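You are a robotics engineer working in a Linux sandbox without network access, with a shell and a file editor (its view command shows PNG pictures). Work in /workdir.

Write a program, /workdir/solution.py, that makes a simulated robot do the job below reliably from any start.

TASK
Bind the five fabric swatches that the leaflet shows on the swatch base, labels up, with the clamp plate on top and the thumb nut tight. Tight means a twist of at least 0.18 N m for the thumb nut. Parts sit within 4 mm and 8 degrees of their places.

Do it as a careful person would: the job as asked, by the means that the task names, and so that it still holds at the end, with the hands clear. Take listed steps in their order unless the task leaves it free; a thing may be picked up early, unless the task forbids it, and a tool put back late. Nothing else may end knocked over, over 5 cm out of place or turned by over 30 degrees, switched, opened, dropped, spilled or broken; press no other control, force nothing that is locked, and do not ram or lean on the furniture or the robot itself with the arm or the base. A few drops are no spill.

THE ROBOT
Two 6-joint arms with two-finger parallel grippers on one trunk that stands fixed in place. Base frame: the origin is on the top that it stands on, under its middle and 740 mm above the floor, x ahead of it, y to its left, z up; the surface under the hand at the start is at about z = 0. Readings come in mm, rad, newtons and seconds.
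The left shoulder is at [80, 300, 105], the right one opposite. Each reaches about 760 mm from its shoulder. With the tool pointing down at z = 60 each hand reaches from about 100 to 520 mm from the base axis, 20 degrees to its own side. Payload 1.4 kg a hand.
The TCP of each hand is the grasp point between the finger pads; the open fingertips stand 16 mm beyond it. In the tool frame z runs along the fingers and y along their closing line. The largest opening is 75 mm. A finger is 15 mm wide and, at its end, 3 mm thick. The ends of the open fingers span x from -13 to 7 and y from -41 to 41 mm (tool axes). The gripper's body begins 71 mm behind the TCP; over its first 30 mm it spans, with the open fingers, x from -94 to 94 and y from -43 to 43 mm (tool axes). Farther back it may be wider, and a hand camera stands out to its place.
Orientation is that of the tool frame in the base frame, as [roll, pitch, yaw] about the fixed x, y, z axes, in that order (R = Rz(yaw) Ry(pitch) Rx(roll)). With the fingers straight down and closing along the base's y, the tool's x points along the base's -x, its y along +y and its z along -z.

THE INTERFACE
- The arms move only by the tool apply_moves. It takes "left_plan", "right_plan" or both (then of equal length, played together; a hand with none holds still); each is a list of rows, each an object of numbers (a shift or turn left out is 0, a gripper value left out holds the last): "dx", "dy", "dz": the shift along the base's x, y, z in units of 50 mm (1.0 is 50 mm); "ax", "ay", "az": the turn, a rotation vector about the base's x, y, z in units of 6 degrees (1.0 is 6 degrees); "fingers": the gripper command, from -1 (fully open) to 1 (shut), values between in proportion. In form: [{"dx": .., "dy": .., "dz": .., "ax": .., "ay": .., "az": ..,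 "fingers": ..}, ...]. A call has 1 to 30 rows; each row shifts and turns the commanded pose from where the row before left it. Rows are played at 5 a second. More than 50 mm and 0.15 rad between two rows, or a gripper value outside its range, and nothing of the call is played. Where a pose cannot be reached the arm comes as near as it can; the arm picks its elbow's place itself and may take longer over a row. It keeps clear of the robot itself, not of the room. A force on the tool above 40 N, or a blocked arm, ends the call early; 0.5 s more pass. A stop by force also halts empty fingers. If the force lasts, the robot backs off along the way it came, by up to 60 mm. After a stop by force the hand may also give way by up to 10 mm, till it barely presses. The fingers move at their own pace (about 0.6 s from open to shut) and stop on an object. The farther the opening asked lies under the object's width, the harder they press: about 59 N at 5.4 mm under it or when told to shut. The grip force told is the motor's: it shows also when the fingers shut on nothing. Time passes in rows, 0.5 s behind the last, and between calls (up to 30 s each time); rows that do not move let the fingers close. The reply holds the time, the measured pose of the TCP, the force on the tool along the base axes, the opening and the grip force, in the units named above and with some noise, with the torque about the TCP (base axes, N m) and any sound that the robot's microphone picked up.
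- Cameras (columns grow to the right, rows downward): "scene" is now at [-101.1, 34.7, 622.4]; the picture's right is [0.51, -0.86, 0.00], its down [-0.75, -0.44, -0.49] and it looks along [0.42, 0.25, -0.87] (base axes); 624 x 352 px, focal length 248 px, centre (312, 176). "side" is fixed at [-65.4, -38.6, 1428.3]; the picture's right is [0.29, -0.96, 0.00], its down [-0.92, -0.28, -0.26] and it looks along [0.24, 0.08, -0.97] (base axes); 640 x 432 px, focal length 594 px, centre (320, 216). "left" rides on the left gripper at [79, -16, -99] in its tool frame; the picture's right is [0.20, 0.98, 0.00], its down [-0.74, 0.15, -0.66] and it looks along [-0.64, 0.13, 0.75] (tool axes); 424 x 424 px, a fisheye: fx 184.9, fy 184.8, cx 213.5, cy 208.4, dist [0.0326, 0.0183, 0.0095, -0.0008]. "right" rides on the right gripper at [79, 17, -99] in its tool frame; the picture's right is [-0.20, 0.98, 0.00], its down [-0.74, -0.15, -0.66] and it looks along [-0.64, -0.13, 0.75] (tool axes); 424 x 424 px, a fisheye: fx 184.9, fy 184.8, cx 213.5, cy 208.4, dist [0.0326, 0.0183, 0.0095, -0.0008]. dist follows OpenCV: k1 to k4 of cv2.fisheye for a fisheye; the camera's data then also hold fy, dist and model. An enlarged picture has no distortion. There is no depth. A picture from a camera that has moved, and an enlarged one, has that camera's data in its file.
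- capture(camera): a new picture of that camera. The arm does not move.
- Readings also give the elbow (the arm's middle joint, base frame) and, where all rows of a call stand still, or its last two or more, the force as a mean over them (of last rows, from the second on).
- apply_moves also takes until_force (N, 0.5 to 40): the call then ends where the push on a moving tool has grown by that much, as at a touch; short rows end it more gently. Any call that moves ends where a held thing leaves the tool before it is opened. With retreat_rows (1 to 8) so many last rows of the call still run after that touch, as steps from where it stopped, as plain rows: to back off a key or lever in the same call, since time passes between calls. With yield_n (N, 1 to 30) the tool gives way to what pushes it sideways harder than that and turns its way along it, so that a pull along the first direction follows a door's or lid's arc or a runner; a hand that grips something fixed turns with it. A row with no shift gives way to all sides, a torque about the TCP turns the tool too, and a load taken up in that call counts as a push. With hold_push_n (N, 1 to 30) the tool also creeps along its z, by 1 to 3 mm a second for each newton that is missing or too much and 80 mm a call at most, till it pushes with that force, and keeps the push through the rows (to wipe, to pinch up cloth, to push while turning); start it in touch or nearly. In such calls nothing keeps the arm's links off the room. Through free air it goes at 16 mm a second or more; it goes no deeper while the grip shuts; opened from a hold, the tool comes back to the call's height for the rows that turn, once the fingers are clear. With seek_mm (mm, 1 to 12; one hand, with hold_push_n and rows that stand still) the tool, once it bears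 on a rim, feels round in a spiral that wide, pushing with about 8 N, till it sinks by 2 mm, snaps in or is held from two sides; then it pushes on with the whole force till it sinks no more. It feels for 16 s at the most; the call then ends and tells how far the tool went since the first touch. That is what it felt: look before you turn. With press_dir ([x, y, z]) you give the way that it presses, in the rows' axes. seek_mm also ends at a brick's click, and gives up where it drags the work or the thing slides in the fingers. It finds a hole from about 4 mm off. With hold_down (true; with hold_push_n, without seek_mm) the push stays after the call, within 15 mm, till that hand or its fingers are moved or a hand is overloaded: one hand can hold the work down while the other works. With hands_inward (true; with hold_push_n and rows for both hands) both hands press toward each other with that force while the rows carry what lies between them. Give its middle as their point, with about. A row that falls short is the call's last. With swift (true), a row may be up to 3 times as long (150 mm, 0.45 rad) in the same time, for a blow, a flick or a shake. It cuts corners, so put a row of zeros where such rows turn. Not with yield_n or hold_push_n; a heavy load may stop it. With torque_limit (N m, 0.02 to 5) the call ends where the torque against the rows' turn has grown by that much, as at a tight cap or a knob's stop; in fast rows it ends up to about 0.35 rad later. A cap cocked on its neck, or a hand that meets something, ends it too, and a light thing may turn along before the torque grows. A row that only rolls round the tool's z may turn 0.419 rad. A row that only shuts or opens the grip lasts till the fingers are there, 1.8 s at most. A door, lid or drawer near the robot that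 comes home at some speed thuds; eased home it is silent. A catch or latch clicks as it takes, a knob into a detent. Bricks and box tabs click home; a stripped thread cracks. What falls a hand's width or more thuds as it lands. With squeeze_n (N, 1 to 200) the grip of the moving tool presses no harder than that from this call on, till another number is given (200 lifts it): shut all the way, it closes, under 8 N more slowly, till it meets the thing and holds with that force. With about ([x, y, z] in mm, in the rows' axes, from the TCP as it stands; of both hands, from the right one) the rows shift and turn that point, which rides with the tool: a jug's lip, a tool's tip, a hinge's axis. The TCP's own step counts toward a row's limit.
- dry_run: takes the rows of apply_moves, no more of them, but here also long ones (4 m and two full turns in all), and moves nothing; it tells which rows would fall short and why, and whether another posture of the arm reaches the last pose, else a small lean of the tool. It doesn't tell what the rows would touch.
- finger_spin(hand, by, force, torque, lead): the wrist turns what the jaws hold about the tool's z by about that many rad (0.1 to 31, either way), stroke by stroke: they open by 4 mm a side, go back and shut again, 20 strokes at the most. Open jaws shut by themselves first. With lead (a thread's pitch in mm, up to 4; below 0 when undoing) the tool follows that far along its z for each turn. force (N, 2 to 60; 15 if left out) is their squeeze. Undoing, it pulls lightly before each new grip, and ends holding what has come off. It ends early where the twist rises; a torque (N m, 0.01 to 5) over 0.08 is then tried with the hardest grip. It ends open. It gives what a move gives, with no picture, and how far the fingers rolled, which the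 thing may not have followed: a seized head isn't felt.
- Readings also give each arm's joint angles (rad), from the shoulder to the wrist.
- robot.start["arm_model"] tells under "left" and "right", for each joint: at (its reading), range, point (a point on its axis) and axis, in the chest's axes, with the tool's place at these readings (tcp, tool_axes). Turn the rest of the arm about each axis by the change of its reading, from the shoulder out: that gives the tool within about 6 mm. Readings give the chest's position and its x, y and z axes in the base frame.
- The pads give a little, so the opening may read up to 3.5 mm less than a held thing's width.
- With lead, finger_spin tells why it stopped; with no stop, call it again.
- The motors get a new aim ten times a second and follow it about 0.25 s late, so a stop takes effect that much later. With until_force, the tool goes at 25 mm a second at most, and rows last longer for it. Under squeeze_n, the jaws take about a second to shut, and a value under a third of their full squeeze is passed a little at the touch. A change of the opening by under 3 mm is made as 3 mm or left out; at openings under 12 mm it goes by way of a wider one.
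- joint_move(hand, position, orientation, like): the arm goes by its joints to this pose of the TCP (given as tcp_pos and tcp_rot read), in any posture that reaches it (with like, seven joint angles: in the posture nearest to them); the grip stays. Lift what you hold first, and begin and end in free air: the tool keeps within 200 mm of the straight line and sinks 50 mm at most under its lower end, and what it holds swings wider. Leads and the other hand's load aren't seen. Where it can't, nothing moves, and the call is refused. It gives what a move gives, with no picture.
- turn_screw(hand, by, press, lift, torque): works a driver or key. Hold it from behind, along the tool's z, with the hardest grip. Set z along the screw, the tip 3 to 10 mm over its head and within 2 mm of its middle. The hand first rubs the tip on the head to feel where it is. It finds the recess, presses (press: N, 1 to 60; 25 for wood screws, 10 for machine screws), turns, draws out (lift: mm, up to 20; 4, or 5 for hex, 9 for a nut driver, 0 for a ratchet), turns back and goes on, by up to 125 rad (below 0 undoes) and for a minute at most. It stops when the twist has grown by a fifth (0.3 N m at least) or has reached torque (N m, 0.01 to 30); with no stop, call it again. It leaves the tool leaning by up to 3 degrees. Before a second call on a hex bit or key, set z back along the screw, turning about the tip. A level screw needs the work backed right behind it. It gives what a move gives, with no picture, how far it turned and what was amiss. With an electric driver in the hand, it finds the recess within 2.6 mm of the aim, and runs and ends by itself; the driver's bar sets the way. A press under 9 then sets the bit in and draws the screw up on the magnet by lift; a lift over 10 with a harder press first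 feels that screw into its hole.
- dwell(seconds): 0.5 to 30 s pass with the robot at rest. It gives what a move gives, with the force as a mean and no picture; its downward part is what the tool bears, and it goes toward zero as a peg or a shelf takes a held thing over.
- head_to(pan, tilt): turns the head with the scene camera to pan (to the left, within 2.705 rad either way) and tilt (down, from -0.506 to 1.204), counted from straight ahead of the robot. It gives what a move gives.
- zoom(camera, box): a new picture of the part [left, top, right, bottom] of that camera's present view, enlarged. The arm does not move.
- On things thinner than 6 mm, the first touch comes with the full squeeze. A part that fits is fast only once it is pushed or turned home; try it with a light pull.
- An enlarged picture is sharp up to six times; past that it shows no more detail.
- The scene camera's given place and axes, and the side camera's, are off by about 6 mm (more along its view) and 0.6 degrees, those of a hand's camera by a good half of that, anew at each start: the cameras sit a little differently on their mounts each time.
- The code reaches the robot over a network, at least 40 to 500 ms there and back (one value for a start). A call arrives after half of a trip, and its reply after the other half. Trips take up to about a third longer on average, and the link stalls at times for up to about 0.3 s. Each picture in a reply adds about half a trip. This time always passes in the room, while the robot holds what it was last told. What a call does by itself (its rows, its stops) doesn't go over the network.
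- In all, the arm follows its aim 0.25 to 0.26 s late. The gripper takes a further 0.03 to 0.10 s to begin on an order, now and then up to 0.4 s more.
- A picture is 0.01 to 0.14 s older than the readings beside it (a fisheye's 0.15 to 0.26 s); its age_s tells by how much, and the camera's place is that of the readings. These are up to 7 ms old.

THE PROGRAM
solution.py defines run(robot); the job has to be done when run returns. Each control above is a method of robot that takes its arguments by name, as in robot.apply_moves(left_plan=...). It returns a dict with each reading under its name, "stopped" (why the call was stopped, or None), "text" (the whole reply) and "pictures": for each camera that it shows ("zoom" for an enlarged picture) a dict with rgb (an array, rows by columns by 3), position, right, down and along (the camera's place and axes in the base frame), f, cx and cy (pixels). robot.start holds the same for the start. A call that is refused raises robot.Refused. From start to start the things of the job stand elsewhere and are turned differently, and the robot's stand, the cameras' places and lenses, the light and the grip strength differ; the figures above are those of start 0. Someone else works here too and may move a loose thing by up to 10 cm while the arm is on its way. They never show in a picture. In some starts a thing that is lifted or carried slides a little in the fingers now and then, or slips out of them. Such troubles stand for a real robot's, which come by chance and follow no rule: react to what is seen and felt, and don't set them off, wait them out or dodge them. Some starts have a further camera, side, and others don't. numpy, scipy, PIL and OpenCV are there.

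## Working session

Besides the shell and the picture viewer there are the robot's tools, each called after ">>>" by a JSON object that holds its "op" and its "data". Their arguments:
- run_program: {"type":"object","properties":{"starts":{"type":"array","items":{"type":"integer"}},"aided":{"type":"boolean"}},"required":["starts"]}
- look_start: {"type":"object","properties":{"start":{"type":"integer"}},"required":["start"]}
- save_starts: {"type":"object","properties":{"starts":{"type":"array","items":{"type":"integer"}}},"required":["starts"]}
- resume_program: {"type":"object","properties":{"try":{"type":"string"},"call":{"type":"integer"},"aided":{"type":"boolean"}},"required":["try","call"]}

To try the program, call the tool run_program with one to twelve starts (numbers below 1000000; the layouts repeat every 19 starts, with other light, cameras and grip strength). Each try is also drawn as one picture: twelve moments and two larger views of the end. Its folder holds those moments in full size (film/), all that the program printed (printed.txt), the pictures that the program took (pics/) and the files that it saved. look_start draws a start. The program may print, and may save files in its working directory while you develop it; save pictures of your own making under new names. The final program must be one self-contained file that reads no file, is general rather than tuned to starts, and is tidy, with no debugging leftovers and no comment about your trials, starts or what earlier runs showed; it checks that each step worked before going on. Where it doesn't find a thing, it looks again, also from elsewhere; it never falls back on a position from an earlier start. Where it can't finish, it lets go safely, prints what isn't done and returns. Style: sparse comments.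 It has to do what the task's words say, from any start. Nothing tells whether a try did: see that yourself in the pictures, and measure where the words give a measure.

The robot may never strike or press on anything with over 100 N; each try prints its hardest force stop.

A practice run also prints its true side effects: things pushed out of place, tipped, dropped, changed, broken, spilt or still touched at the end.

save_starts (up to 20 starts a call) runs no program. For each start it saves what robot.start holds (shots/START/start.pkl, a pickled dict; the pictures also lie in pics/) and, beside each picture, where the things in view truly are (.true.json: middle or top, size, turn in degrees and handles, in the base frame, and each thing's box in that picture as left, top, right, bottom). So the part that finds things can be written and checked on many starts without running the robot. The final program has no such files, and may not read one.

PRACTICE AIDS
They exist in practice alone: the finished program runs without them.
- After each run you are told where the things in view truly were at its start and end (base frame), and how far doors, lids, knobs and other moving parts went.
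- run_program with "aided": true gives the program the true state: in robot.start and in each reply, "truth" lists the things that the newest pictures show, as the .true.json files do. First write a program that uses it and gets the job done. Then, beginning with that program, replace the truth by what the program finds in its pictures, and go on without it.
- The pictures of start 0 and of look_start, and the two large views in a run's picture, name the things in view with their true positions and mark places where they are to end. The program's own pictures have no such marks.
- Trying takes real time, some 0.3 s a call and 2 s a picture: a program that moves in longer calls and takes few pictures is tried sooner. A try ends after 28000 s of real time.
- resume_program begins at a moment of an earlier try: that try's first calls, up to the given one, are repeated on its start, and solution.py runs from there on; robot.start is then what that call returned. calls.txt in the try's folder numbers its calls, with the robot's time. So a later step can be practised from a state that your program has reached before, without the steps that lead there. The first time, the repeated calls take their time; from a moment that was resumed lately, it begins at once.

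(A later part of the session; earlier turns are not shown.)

View /workdir/tmp/a.png

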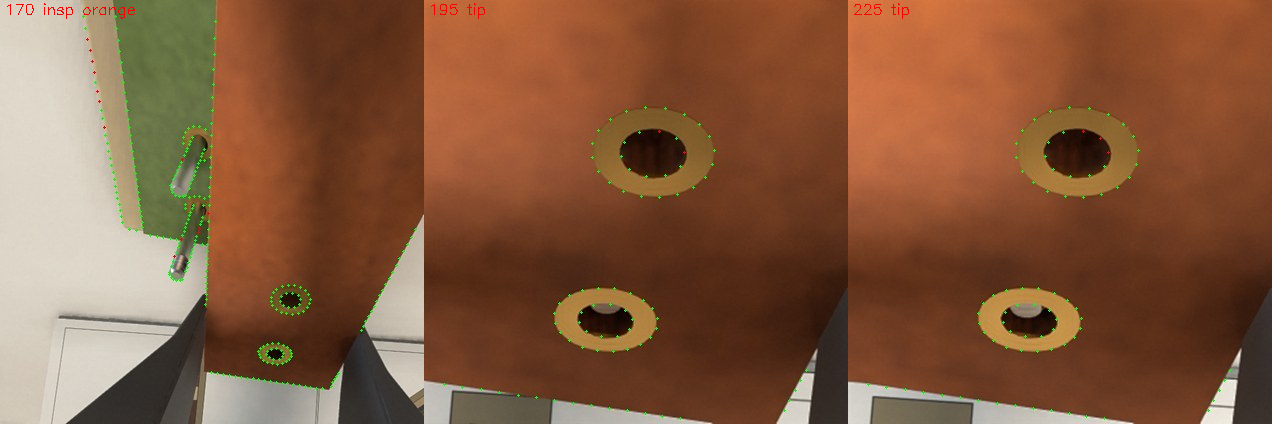

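```bash
cd /workdir && ls && wc -l src/*.py && cat tools/bd.sh
```

```text
__pycache__
exp
pics
runs
shots
solution.py
src
start0
tmp
tools
  228 src/a_geometry.py
  177 src/b_things.py
  395 src/c_world.py
  182 src/d_find.py
  118 src/e_body.py
  297 src/f_plan.py
  555 src/g_job.py
 1952 total
#!/bin/sh
# bd.sh [exp name|-] [run dir prefix] [call]
cd /workdir; cat src/[a-y]_*.py exp/hook.py > solution.py
if [ -n "$1" ] && [ "$1" != "-" ]; then cat exp/$1.py >> solution.py; fi
if [ -n "$2" ]; then python3 -c "
import pickle,glob,base64
S=pickle.load(open(sorted(glob.glob('runs/*$2*'))[-1]+'/snap.pkl','rb'));print('RESUME=%r'%base64.b64encode(S[$3]))" >> solution.py; fi
python3 -m py_compile solution.py
```

```bash
cd /workdir && cat src/g_job.py
```

```text
# ---------------------------------------------------------------- the job

TWIST = 0.33
LOOKOUTS = [(0.0, 0.15, 0.0), (0.75, 0.2, 0.6), (-0.5, 0.0, -1.0), (-1.0, -0.15, 0.0), (1.2, 0.0, 0.0), (0.3, 0.35, -0.9),
            (-0.3, 0.35, 0.9), (0.4, -0.3, 1.9), (-0.6, -0.3, -1.9)]
OFFSETS = np.array(list(itertools.product(*[np.arange(-4, 4.1, 0.25)] * 2, [0])))
CATCH = np.exp(-(norm(OFFSETS[:, None] - OFFSETS) / 1.2) ** 4)


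class Job:
    def __init__(self, robot):
        self.world = World()
        self.body = Body(robot, self.world)
        self.planner = Planner(self.world)
        self.fallen = {}
        self.bias = {}
        self.drag = [0.1]
        self.searches = 0
        self.tight = False

    # ------------------------------------------------------------ looking

    def missing(self):
        return [name for name in ["base"] + ORDER + ["nut"] if name not in self.world.holder]

    def todo(self):
        return [name for name in ORDER + ["nut"] if name not in self.world.stack()]

    def lose(self, name):
        self.fallen[name] = self.world.pose(name)
        self.world.forget(name)

    def study(self, views):
        """Checks the known things against the views and looks for the others. Returns those that were seen."""
        world = self.world
        verdict = world.fit(views, THINGS)
        doubted = {name: world.pose(name) for name in verdict if not verdict[name] and world.holder[name] is None}
        for name in doubted:
            world.forget(name)
        sought = [name for name in THINGS if name not in world.holder]
        if sought:
            TopView(world, views).find(self.fallen)
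        seen = [name for name in verdict if verdict[name]] + [name for name in sought if name in world.holder]
        for name, T in doubted.items():
            if name not in seen:
                world.put(name, T)
        return seen

    def look(self, hand):
        seen = self.study([self.body.view(hand)])
        for name in self.todo()[:1]:
            if name in seen and self.world.propped(name) and "base" in self.world.holder:
                self.count_if_seated(name)
        return seen

    def count_if_seated(self, name):
        """Counts a part to the stack if it has come down on the posts by itself."""
        for seat in seats(name):
            off = inv(self.world.pose("base")) @ self.world.pose(name) @ seat
            z = np.clip(off[2, 3], level(name), POSTS[0][1] - 2) if name == "nut" else level(name)
            if norm(off[:3, 3] - (0, 0, z)) < 3.5 and norm(rotvec(off)) < (12 if name == "nut" else 5) * DEG:
                self.world.put(name, pose((0, 0, z)), "base")
                self.fallen.pop(name, None)
                return

    def inspect(self, hand, names, points):
        """Measures things closely. Returns whether all of them are about where they were thought to be."""
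        riders = [part for part in self.world.stack() if "base" in names and part not in names]
        verdict = self.world.fit([self.body.close_up(hand, points)], names + riders, names)
        return all(verdict.get(name) for name in names)

    def overview(self):
        """Looks over the table with the head's camera, in enlarged tiles."""
        world, body = self.world, self.body
        body.note(body.robot.head_to(pan=0.2 * math.sin(2 * self.searches), tilt=0.95))
        whole = body.view("scene")
        if world.leaflet is None:
            world.leaflet = find_leaflet(world, whole)
        pixels = whole.project(apply(inv(world.eye(whole)), corners((0, -650, 0), (680, 750, 0))))
        lo, hi = np.clip([pixels.min(0), pixels.max(0)], 0, whole.size)
        tile = (hi - lo) / (3, 2)
        starts = [lo + tile * k for k in itertools.product(range(3), range(2))]
        self.study([body.view("scene", [*np.maximum(a - 5, 0), *np.minimum(a + tile + 5, whole.size)]) for a in starts])

    def prepare(self):
        """Finds the fingertips in the hands' pictures and swings both arms out of the head's view."""
        world, body = self.world, self.body
        for hand in SIDE:
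            body.view(hand)
            tips = np.vstack([points for points, _, _ in jaw_edges()])
            any(world.fit([body.close_up(hand, apply(world.tool(hand), tips))], [hand]).get(hand) for _ in range(3))
        body.move({hand: body.swing(hand, [world.q[hand], np.r_[world.q[hand][0], PARK[1:]], PARK]) for hand in SIDE}, 3)

    def lookouts(self, hands):
        """Hands and joint angles to look from: first over the places where parts fell, then all over the table."""
        stands = []
        for name in set(self.fallen) & set(self.missing()):
            hand = min(hands, key=lambda hand: norm(self.fallen[name][:3, 3] - shoulder(hand)))
            x, y, _ = apply(self.fallen[name], THINGS[name].middle) - shoulder(hand)
            lean = np.clip((math.hypot(x, y) - 280) / 264, -0.3, 0.45)
            stands += [((-SIDE[hand] * math.atan2(y, x), lean, roll), hand) for roll in (0, 1.4, -1.4)]
        for (turn, lean, roll), hand in stands + list(itertools.product(LOOKOUTS, hands)):
            turn += 0.2 * math.sin(2 * self.searches)
            yield hand, np.array([turn, lean, 1.68 - lean, 1.46, 1.57, roll])

    def search(self):
        """Looks from one place after another until the base and all parts have been found."""
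        world = self.world
        free = [hand for hand in SIDE if not world.held(hand)]
        for hand in free:
            if self.fallen and abs(world.q[hand] - PARK).max() > 0.1:
                self.rise(hand, 150)
                self.look(hand)
                if not self.missing():
                    return
            self.go(hand, PARK)
        self.overview()
        for hand, q in self.lookouts(free) if world.leaflet is not None else []:
            if not self.missing():
                break
            try:
                self.go(hand, q)
            except Failed:
                continue
            self.look(hand)
        self.searches = self.searches + 1 if self.missing() or world.leaflet is None else 0
        if self.searches:
            raise Failed("not found: " + ", ".join(self.missing() or ["leaflet"]))

    # ------------------------------------------------------------ moving

    def go(self, hand, q):
        world = self.world
        if abs(world.q[hand] - q).max() < 0.03:
            return
        for other in SIDE:
            if other != hand and q is not PARK and not world.held(other):
                self.go(other, PARK)
        self.body.follow(hand, self.planner.route(hand, q))

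    def travel(self, hand, T):
        q = self.world.joints(hand, T)
        if slack(q) < 0:
            raise Failed("a pose is out of reach")
        self.go(hand, q)

    def rise(self, hand, height):
        """Lifts the tool straight up to a height, or as far toward it as the arm can."""
        T = self.world.tool(hand)
        for up in np.arange(height - T[2, 3], 2, -5):
            if slack(self.world.joints(hand, shifted(T, (0, 0, up)))) > 0:
                self.body.trim = np.zeros(3)
                self.body.line(hand, shifted(T, (0, 0, up)), 10)
                return

    def holds(self, hand, name):
        return abs(self.world.width[hand] - (2 * THINGS[name].hi[1] - 1.2)) < 3.5

    def by_posts(self, points):
        """Whether any of the points is close to the posts, as seen from above."""
        return "base" in self.world.holder and norm((points - apply(self.world.pose("base"), (15, 0, 0)))[..., :2]).min() < 60

    # ------------------------------------------------------------ taking and putting down

    def approach(self, name, hand, G, hover):
        """Brings the open hand round a thing, by the grip G, looking at it twice on the way."""
        world, body = self.world, self.body
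        before, pads = world.pose(name), apply(G, PADS)
        spots = np.clip(pads + corners((-45, -45, -20), (45, 45, 0)), THINGS[name].lo, THINGS[name].hi)

        def check(seen):
            if world.holder[name]:
                raise Failed(f"the {name} part is on the stack already")
            if not seen:
                self.lose(name) if name in self.fallen else world.forget(name)
                raise Failed(f"the {name} part is not where it was")
            self.keep_turn(name, before)
            goal = world.pose(name) @ G
            if norm((goal - world.tool(hand))[:2, 3]) > 30 or norm(rotvec(goal @ inv(world.tool(hand)))) > 0.22:
                raise Failed(f"the {name} part has been moved")
            return goal

        body.fingers(hand, OPEN)
        self.travel(hand, shifted(before @ G, (0, 0, hover)))
        world.loosen(name)
        goal = check(name in self.look(hand) or self.inspect(hand, [name], apply(before, spots)))
        width = self.planner.opening(hand, goal, [name] + world.stack() * (name == "base"))
        if not width:
            raise Failed(f"there is no room round the {name} part")
        low = hover if name == "base" else 22
        body.line(hand, shifted(goal, (0, 0, low)))
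        world.loosen(name, 0.5)
        goal = check(self.inspect(hand, [name], apply(world.pose(name), spots)) or name in self.look(hand))
        if norm((goal - world.tool(hand))[:2, 3]) > 12:
            raise Failed(f"the {name} part has been moved")
        if width < OPEN:
            body.fingers(hand, width)
        error = body.steer(hand, goal, [low - 4, *np.arange(low - 9, 8, -12), 8, 4, 0], PADS)
        if norm(error) > 2.5:
            error = body.steer(hand, goal, (18, 14, 11, 8, 4, 0), PADS)
        if norm(error) > 4.5:
            self.planner.barred.append((hand, goal))
            raise Failed(f"the hand does not get round the {name} part")

    def keep_turn(self, name, before):
        """Of the turns that leave a part as it is, takes the one nearest to an earlier pose."""
        T = self.world.pose(name)
        seat = min(seats(name), key=lambda seat: abs(wrap(heading(T @ seat) - heading(before))))
        if name == "nut":
            seat = flat(0, 0, heading(before) - heading(T))
        self.world.relabel(name, seat)

    def take(self, name, hand, G):
        world, body = self.world, self.body
        self.approach(name, hand, G, HOVER)
        body.fingers(hand, 0, squeeze_n=200)
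        if not self.holds(hand, name):
            self.planner.barred.append((hand, world.pose(name) @ G))
            raise Failed(f"the grip missed the {name} part")
        T, propped = world.pose(name), world.propped(name)
        off = inv(world.tool(hand)) @ T @ G
        world.put(name, twist(np.r_[off[:3, 3], rotvec(off)] * (1, 0, 1, 0, 1, 0)) @ inv(G), hand)
        self.fallen.pop(name, None)
        height = world.tool(hand)[2, 3] + HOVER - 5
        if propped and self.by_posts(apply(T, THINGS[name].footprint)):
            height = max(height, 122)
            if slope(T) < 15 * DEG:
                body.line(hand, flat(T[0, 3], T[1, 3], heading(T), T[2, 3] + 4) @ inv(world.own(name)), 3)
        self.rise(hand, height)
        if not self.holds(hand, name):
            raise Failed(f"the {name} part slipped out")

    def put_down(self, name, hand, spot):
        world, body = self.world, self.body
        self.travel(hand, shifted(spot @ inv(world.own(name)), (0, 0, HOVER - 10)))
        world.loosen(name)
        self.look(hand)
        goal, points = spot @ inv(world.own(name)), apply(spot, THINGS[name].footprint)
        goal = shifted(goal, (0, 0, max(0, -apply(goal, FINGERS[1][0].skin)[:, 2].min())))
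        width = self.planner.opening(hand, goal, [name])
        if not width or min(distance(solid, points).min() for solid in self.planner.obstacles()) < 2:
            raise Failed("the place is no longer free")
        error = body.steer(hand, goal, (20, 12, 6, 2, -1), PADS)
        if error[2] < -7:
            self.planner.barred.append((hand, goal))
            raise Failed(f"the {name} part does not come down on the table")
        T = world.pose(name)
        body.fingers(hand, width)
        world.put(name, flat(T[0, 3], T[1, 3], heading(T)))
        self.rise(hand, goal[2, 3] + HOVER)

    def shift_base(self):
        """Slides the base to where a hand can work over its posts, after clearing its way."""
        world, body = self.world, self.body
        hand, G, goal, blockers, swept = self.planner.shift()
        if blockers:
            return self.carry(blockers[0], [swept])
        self.approach("base", hand, G, 62)
        start = world.pose("base")
        if abs(body.fingers(hand, 0, squeeze_n=200) - (55 if len(world.stack()) > 1 else 36)) > 4:
            raise Failed("the grip missed the base")
        held = inv(start) @ world.tool(hand)
        n = math.ceil(max(norm((goal - start)[:3, 3]) / 6, abs(wrap(heading(goal) - heading(start))) / 0.03, 1))
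        try:
            body.move({hand: [shifted(body.as_read(hand, between(start, goal, k / n) @ G), body.trim) for k in range(1, n + 1)]})
        finally:
            T = world.tool(hand) @ inv(held)
            world.put("base", flat(T[0, 3], T[1, 3], heading(T)))
        body.aim[hand] = body.read[hand]
        body.fingers(hand, OPEN)
        self.rise(hand, G[2, 3] + 62)
        self.look(hand)

    # ------------------------------------------------------------ binding

    def over(self, name, offset, yaw=0.0):
        """The tool's pose that puts a held part at an offset in the base's frame."""
        return self.world.pose("base") @ flat(offset[0], offset[1], yaw, offset[2]) @ inv(self.world.own(name))

    def offset(self, name):
        return (inv(self.world.pose("base")) @ self.world.pose(name))[:3, 3]

    def post_points(self):
        top = BASE_TOP + THICK * len(self.world.stack())
        return apply(self.world.pose("base"), corners((-25, -34, top - 10), (45, 34, POSTS[0][1])))

    def sight(self, name, hand):
        """Holds the part beside the posts and measures both in one picture."""
        world = self.world
        for attempt in range(5):
            quality, seat = self.planner.binding_quality(name, hand, inv(world.own(name)))
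            if quality < -0.03:
                break
            world.relabel(name, inv(seat))
            beside = aside(name, hand, inv(world.own(name))) + (6 * attempt, 0, 0)
            self.travel(hand, self.over(name, beside + (0, 0, 6)))
            before = world.pose("base")
            world.loosen("base", 0.5 + attempt / 2)
            world.loosen(name, 1 + attempt)
            if "base" not in self.look(hand) and attempt > 0:
                self.rise(hand, 200)
                if "base" not in self.look(hand):
                    world.forget("base")
                    self.search()
                continue
            if norm((world.pose("base") - before)[:3, 3]) > 15 or abs(wrap(heading(world.pose("base")) - heading(before))) > 0.15:
                continue
            self.body.line(hand, self.over(name, beside), rest=3)
            world.loosen("base", 0.25)
            world.loosen(name, 0.5)
            holes = apply(world.pose(name), np.clip(corners((-20, -28, 0), (45, 28, 14)), THINGS[name].lo, THINGS[name].hi))
            if self.inspect(hand, ["base", name], np.vstack([self.post_points(), holes])):
                return
        raise Failed(f"the {name} part cannot be lined up with the posts")

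    def press(self, name, hand, offset, yaw=0.0):
        """Presses the part lightly on a post whose top is at the offset. Returns how far it sinks below that top."""
        for depth in (5, 7.5, 10):
            self.body.line(hand, self.over(name, offset - (0, 0, depth), yaw), 2, 1)
            sunk = offset[2] - self.offset(name)[2]
            if sunk > 5 or depth - sunk > 3.6:
                break
        return sunk

    def peck(self, name, hand, offset):
        """Tries the part on the threaded post at an offset. Returns where it came down and how far it sank."""
        body, offset = self.body, offset + (0, 0, POSTS[0][1])
        hole, goal = self.world.own(name)[:3, 3], self.over(name, offset)
        for attempt in range(4):
            error = body.steer(hand, goal, (12, 9, 6.5, 4.5, 3) if attempt == 0 else (9, 6.5, 4.5, 3), hole)
            if norm(error[:2]) < 0.6 + 0.2 * attempt:
                break
            body.trim += 0.7 * error * (1, 1, 0)
        before = self.offset(name)
        sunk = self.press(name, hand, offset)
        return (before + self.offset(name)) * (0.5, 0.5, 0), sunk

    def thread(self, name, hand):
        """Feels for the threaded post with the part's hole, at the likeliest place first. Returns whether it went on."""
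        self.body.line(hand, self.over(name, (0, 0, 101)))
        way = hand, self.world.own(name)[0, 0] > 0
        bias = self.bias.get(way, np.zeros(3)) * (name != "nut")
        odds, needed = np.exp(-norm(OFFSETS - bias) / 0.8), 4.5
        if name == "nut":
            needed = self.peck(name, hand, np.array([0, 4.0, 0]))[1] + 1.3
        for _ in range(7):
            place, sunk = self.peck(name, hand, OFFSETS[(CATCH @ odds).argmax()])
            if sunk > needed:
                self.bias[way] = (bias + self.offset(name)) * (0.5, 0.5, 0)
                return True
            if name == "nut":
                needed = min(needed, sunk + 1.3)
            odds *= 1 - 0.95 * np.exp(-(norm(OFFSETS - place) / 1.3) ** 4)
        self.body.line(hand, self.over(name, (0, 0, 101)))
        return False

    def lower(self, name, hand):
        """Leads a part that is on the threaded post down over the second post to the stack."""
        body, offset, top = self.body, self.offset(name) * (1, 1, 0), POSTS[1][1]
        for turn in np.array([0, 2.5, -2.5, 5, -5, 0, 7.5, -7.5]) * DEG:
            body.line(hand, self.over(name, offset + (0, 0, top + 4), turn), 3, 1)
            if self.press(name, hand, offset + (0, 0, top), turn) > 4:
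                break
        else:
            raise Failed(f"the {name} part does not go onto the second post")
        for depth in (1, 4, 7):
            body.line(hand, self.over(name, offset + (0, 0, level(name) - depth), turn / 2), 4)
            if self.offset(name)[2] < level(name) + 0.5 * depth:
                return
        raise Failed(f"the {name} part sticks on the posts")

    def bind(self, name, hand):
        world, body = self.world, self.body
        for _ in range(3):
            self.sight(name, hand)
            if self.thread(name, hand):
                break
        else:
            raise Failed(f"the {name} part does not go onto the post")
        if name == "nut":
            return self.start_nut(hand)
        self.lower(name, hand)
        body.fingers(hand, OPEN)
        world.put(name, pose((0, 0, level(name))), "base")
        self.rise(hand, 120)
        world.loosen("base", 0.5)
        if not self.inspect(hand, ["base", name], self.post_points()) and name not in self.look(hand):
            self.lose(name)
            raise Failed(f"the {name} part is not seen on the stack")

    def carry(self, name, shunned=None):
        if name != self.todo()[0] or not self.planner.workable(self.world.pose("base"), 395):
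            shunned = shunned or []
        name, hand, G, spot = self.planner.carry(name, shunned)
        if not self.world.held(hand):
            self.take(name, hand, G)
        if spot is None:
            self.bind(name, hand)
        else:
            self.put_down(name, hand, spot)

    # ------------------------------------------------------------ the nut

    def turn(self, hand, G, start, end, step=0.12, **options):
        """Swings a tool that is at G in the base's frame about the threaded post. Returns the turn that it has got to."""
        body, base = self.body, self.world.pose("base")
        yaws = np.linspace(start, end, math.ceil(abs(end - start) / step) + 1)[1:].tolist() or [end]
        stopped = body.play({hand: [shifted(body.as_read(hand, base @ flat(0, 0, yaw) @ G), body.trim) for yaw in yaws]}, **options)
        if stopped and "torque" not in stopped:
            raise Failed(stopped)
        return self.turned(hand, G, (start + end) / 2) if stopped else end

    def turned(self, hand, G, near=0.0):
        return near + wrap(heading(inv(self.world.pose("base")) @ self.world.tool(hand) @ inv(G)) - near)

    def start_nut(self, hand):
        """Turns the nut, which has just sunk onto the post, back a little and then into its thread."""
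        world = self.world
        G = self.over("nut", self.offset("nut") - (0, 0, 2))
        G = inv(world.pose("base")) @ G
        yaws = self.planner.arc(hand, G)
        if len(yaws):
            self.turn(hand, G, 0, yaws[0])
            self.turn(hand, G, yaws[0], yaws[-1], torque_limit=0.25)
        self.body.fingers(hand, NUT_OPENING)
        world.put("nut", pose((0, 0, POSTS[0][1] - 3)), "base")

    def see_nut(self, hand):
        """Measures where the post is and how far down the nut has come."""
        world = self.world
        for share in (0.4, 1.0):
            world.loosen("base", share)
            if self.inspect(hand, ["base", "nut"], self.post_points()):
                return
            self.rise(hand, 135)
            self.look(hand)
        if "base" in self.look(hand):
            self.lose("nut")
        else:
            world.forget("base")
        raise Failed("the nut is not seen on the post")

    def screw(self):
        """Turns the nut on by one stroke, and tightens it once it bears on the plate."""
        world, body = self.world, self.body
        hand, G, yaws = self.planner.turner()
        first, last = yaws[0], yaws[-1]
        if norm((world.tool(hand) - world.pose("base") @ G)[:3, 3]) < 10:
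            self.turn(hand, G, self.turned(hand, G, (first + last) / 2), first)
        else:
            body.fingers(hand, NUT_OPENING)
            self.travel(hand, world.pose("base") @ flat(0, 0, first, 30) @ G)
        self.see_nut(hand)
        goal = world.pose("base") @ flat(0, 0, first) @ G
        gap = (world.tool(hand) - goal)[:3, 3]
        if norm(gap[:2]) > 15:
            raise Failed("the base has been moved")
        body.steer(hand, goal, (24, 18, 12, 7, 3, 0) if gap[2] > 10 else (2, 1, 0), PADS)
        body.fingers(hand, 0, squeeze_n=200)
        if not self.holds(hand, "nut"):
            raise Failed("the grip missed the nut")
        height, yaw = world.own("nut")[2, 3], first
        G = shifted(G, (0, 0, -2 if height > POSTS[0][1] - 4 else -0.5))
        if height > level("nut") + 0.3:
            yaw = self.turn(hand, G, first, last, 0.08, torque_limit=0.15)
        if yaw == last:
            self.drag.append(body.reply[hand + "_torque"][2])
        firm = yaw > last and self.tighten(hand, G, yaw, last)
        if firm and height > level("nut") + 2.5:
            self.turn(hand, G, self.turned(hand, G, (first + last) / 2), first)
            raise Failed("the nut jams before it is down")
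        body.fingers(hand, NUT_OPENING)
        world.put("nut", pose((0, 0, max(level("nut"), height - PITCH * (first - last) / (2 * math.pi)))), "base")
        if firm:
            self.rise(hand, 135)
            self.see_nut(hand)
            self.tight = True

    def tighten(self, hand, G, yaw, last):
        """Turns on in small steps and feels the twist, less the wrist's own friction. Returns whether it is enough."""
        twist_felt, bearing = 0, 0
        while yaw > last:
            step = (4 if twist_felt > 0.1 else 10) * DEG
            yaw = self.turn(hand, G, yaw, max(yaw - step, last), 0.05)
            twist_felt = max(twist_felt, self.body.reply[hand + "_torque"][2] - np.median(self.drag))
            bearing += step * (twist_felt > 0.18)
            if twist_felt > (TWIST if bearing < 70 * DEG else 0.75 * TWIST):
                return True
        return False

    # ------------------------------------------------------------ the whole

    def step(self):
        world = self.world
        held = [name for name in map(world.held, SIDE) if name]
        propped = [name for name in self.planner.loose() if world.propped(name)]
        if held and "base" in world.holder:
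            self.carry(held[0])
        elif self.missing() or world.leaflet is None:
            self.search()
        elif propped:
            self.carry(propped[0])
        elif not self.planner.workable(world.pose("base"), 395):
            self.shift_base()
        elif self.todo():
            self.carry(self.todo()[0])
        else:
            self.screw()

    def recover(self):
        """After a failed step: notes what was lost, lets go of what is not carried, and lifts the hands clear."""
        world, body = self.world, self.body
        body.wait(0.6)
        for hand in SIDE:
            name, T = world.held(hand), world.tool(hand)
            if name and not self.holds(hand, name):
                self.lose(name)
            near = self.by_posts(apply(world.pose(name), THINGS[name].footprint) if world.held(hand) else T[:3, 3])
            if not world.held(hand) and world.width[hand] < 62:
                body.fingers(hand, 66)
            body.aim[hand] = body.read[hand]
            self.rise(hand, 122 if near else 75)

    def work(self):
        troubles, failures = (Failed, self.body.robot.Refused), 0
        self.prepare()
        for _ in range(120):
            if self.tight or failures > 30 or self.searches > 2:
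                break
            try:
                self.step()
            except troubles as trouble:
                print(f"Trying again: {trouble}.")
                failures += 1
                with contextlib.suppress(*troubles):
                    self.recover()
        with contextlib.suppress(*troubles):
            self.finish()
        left = [f"the {name} part is not on the posts" for name in self.todo()] + ["the nut is not tight"] * (not self.tight)
        print("Not done: " + "; ".join(left) + "." if left else "Done: the swatches are bound and the nut is tight.")

    def finish(self):
        """Puts down what is still held and takes the hands away."""
        world = self.world
        for hand in SIDE:
            if world.held(hand):
                self.carry(world.held(hand), [])
            self.recover()
            self.go(hand, PARK)


def run(robot):
    Job(robot).work()
```

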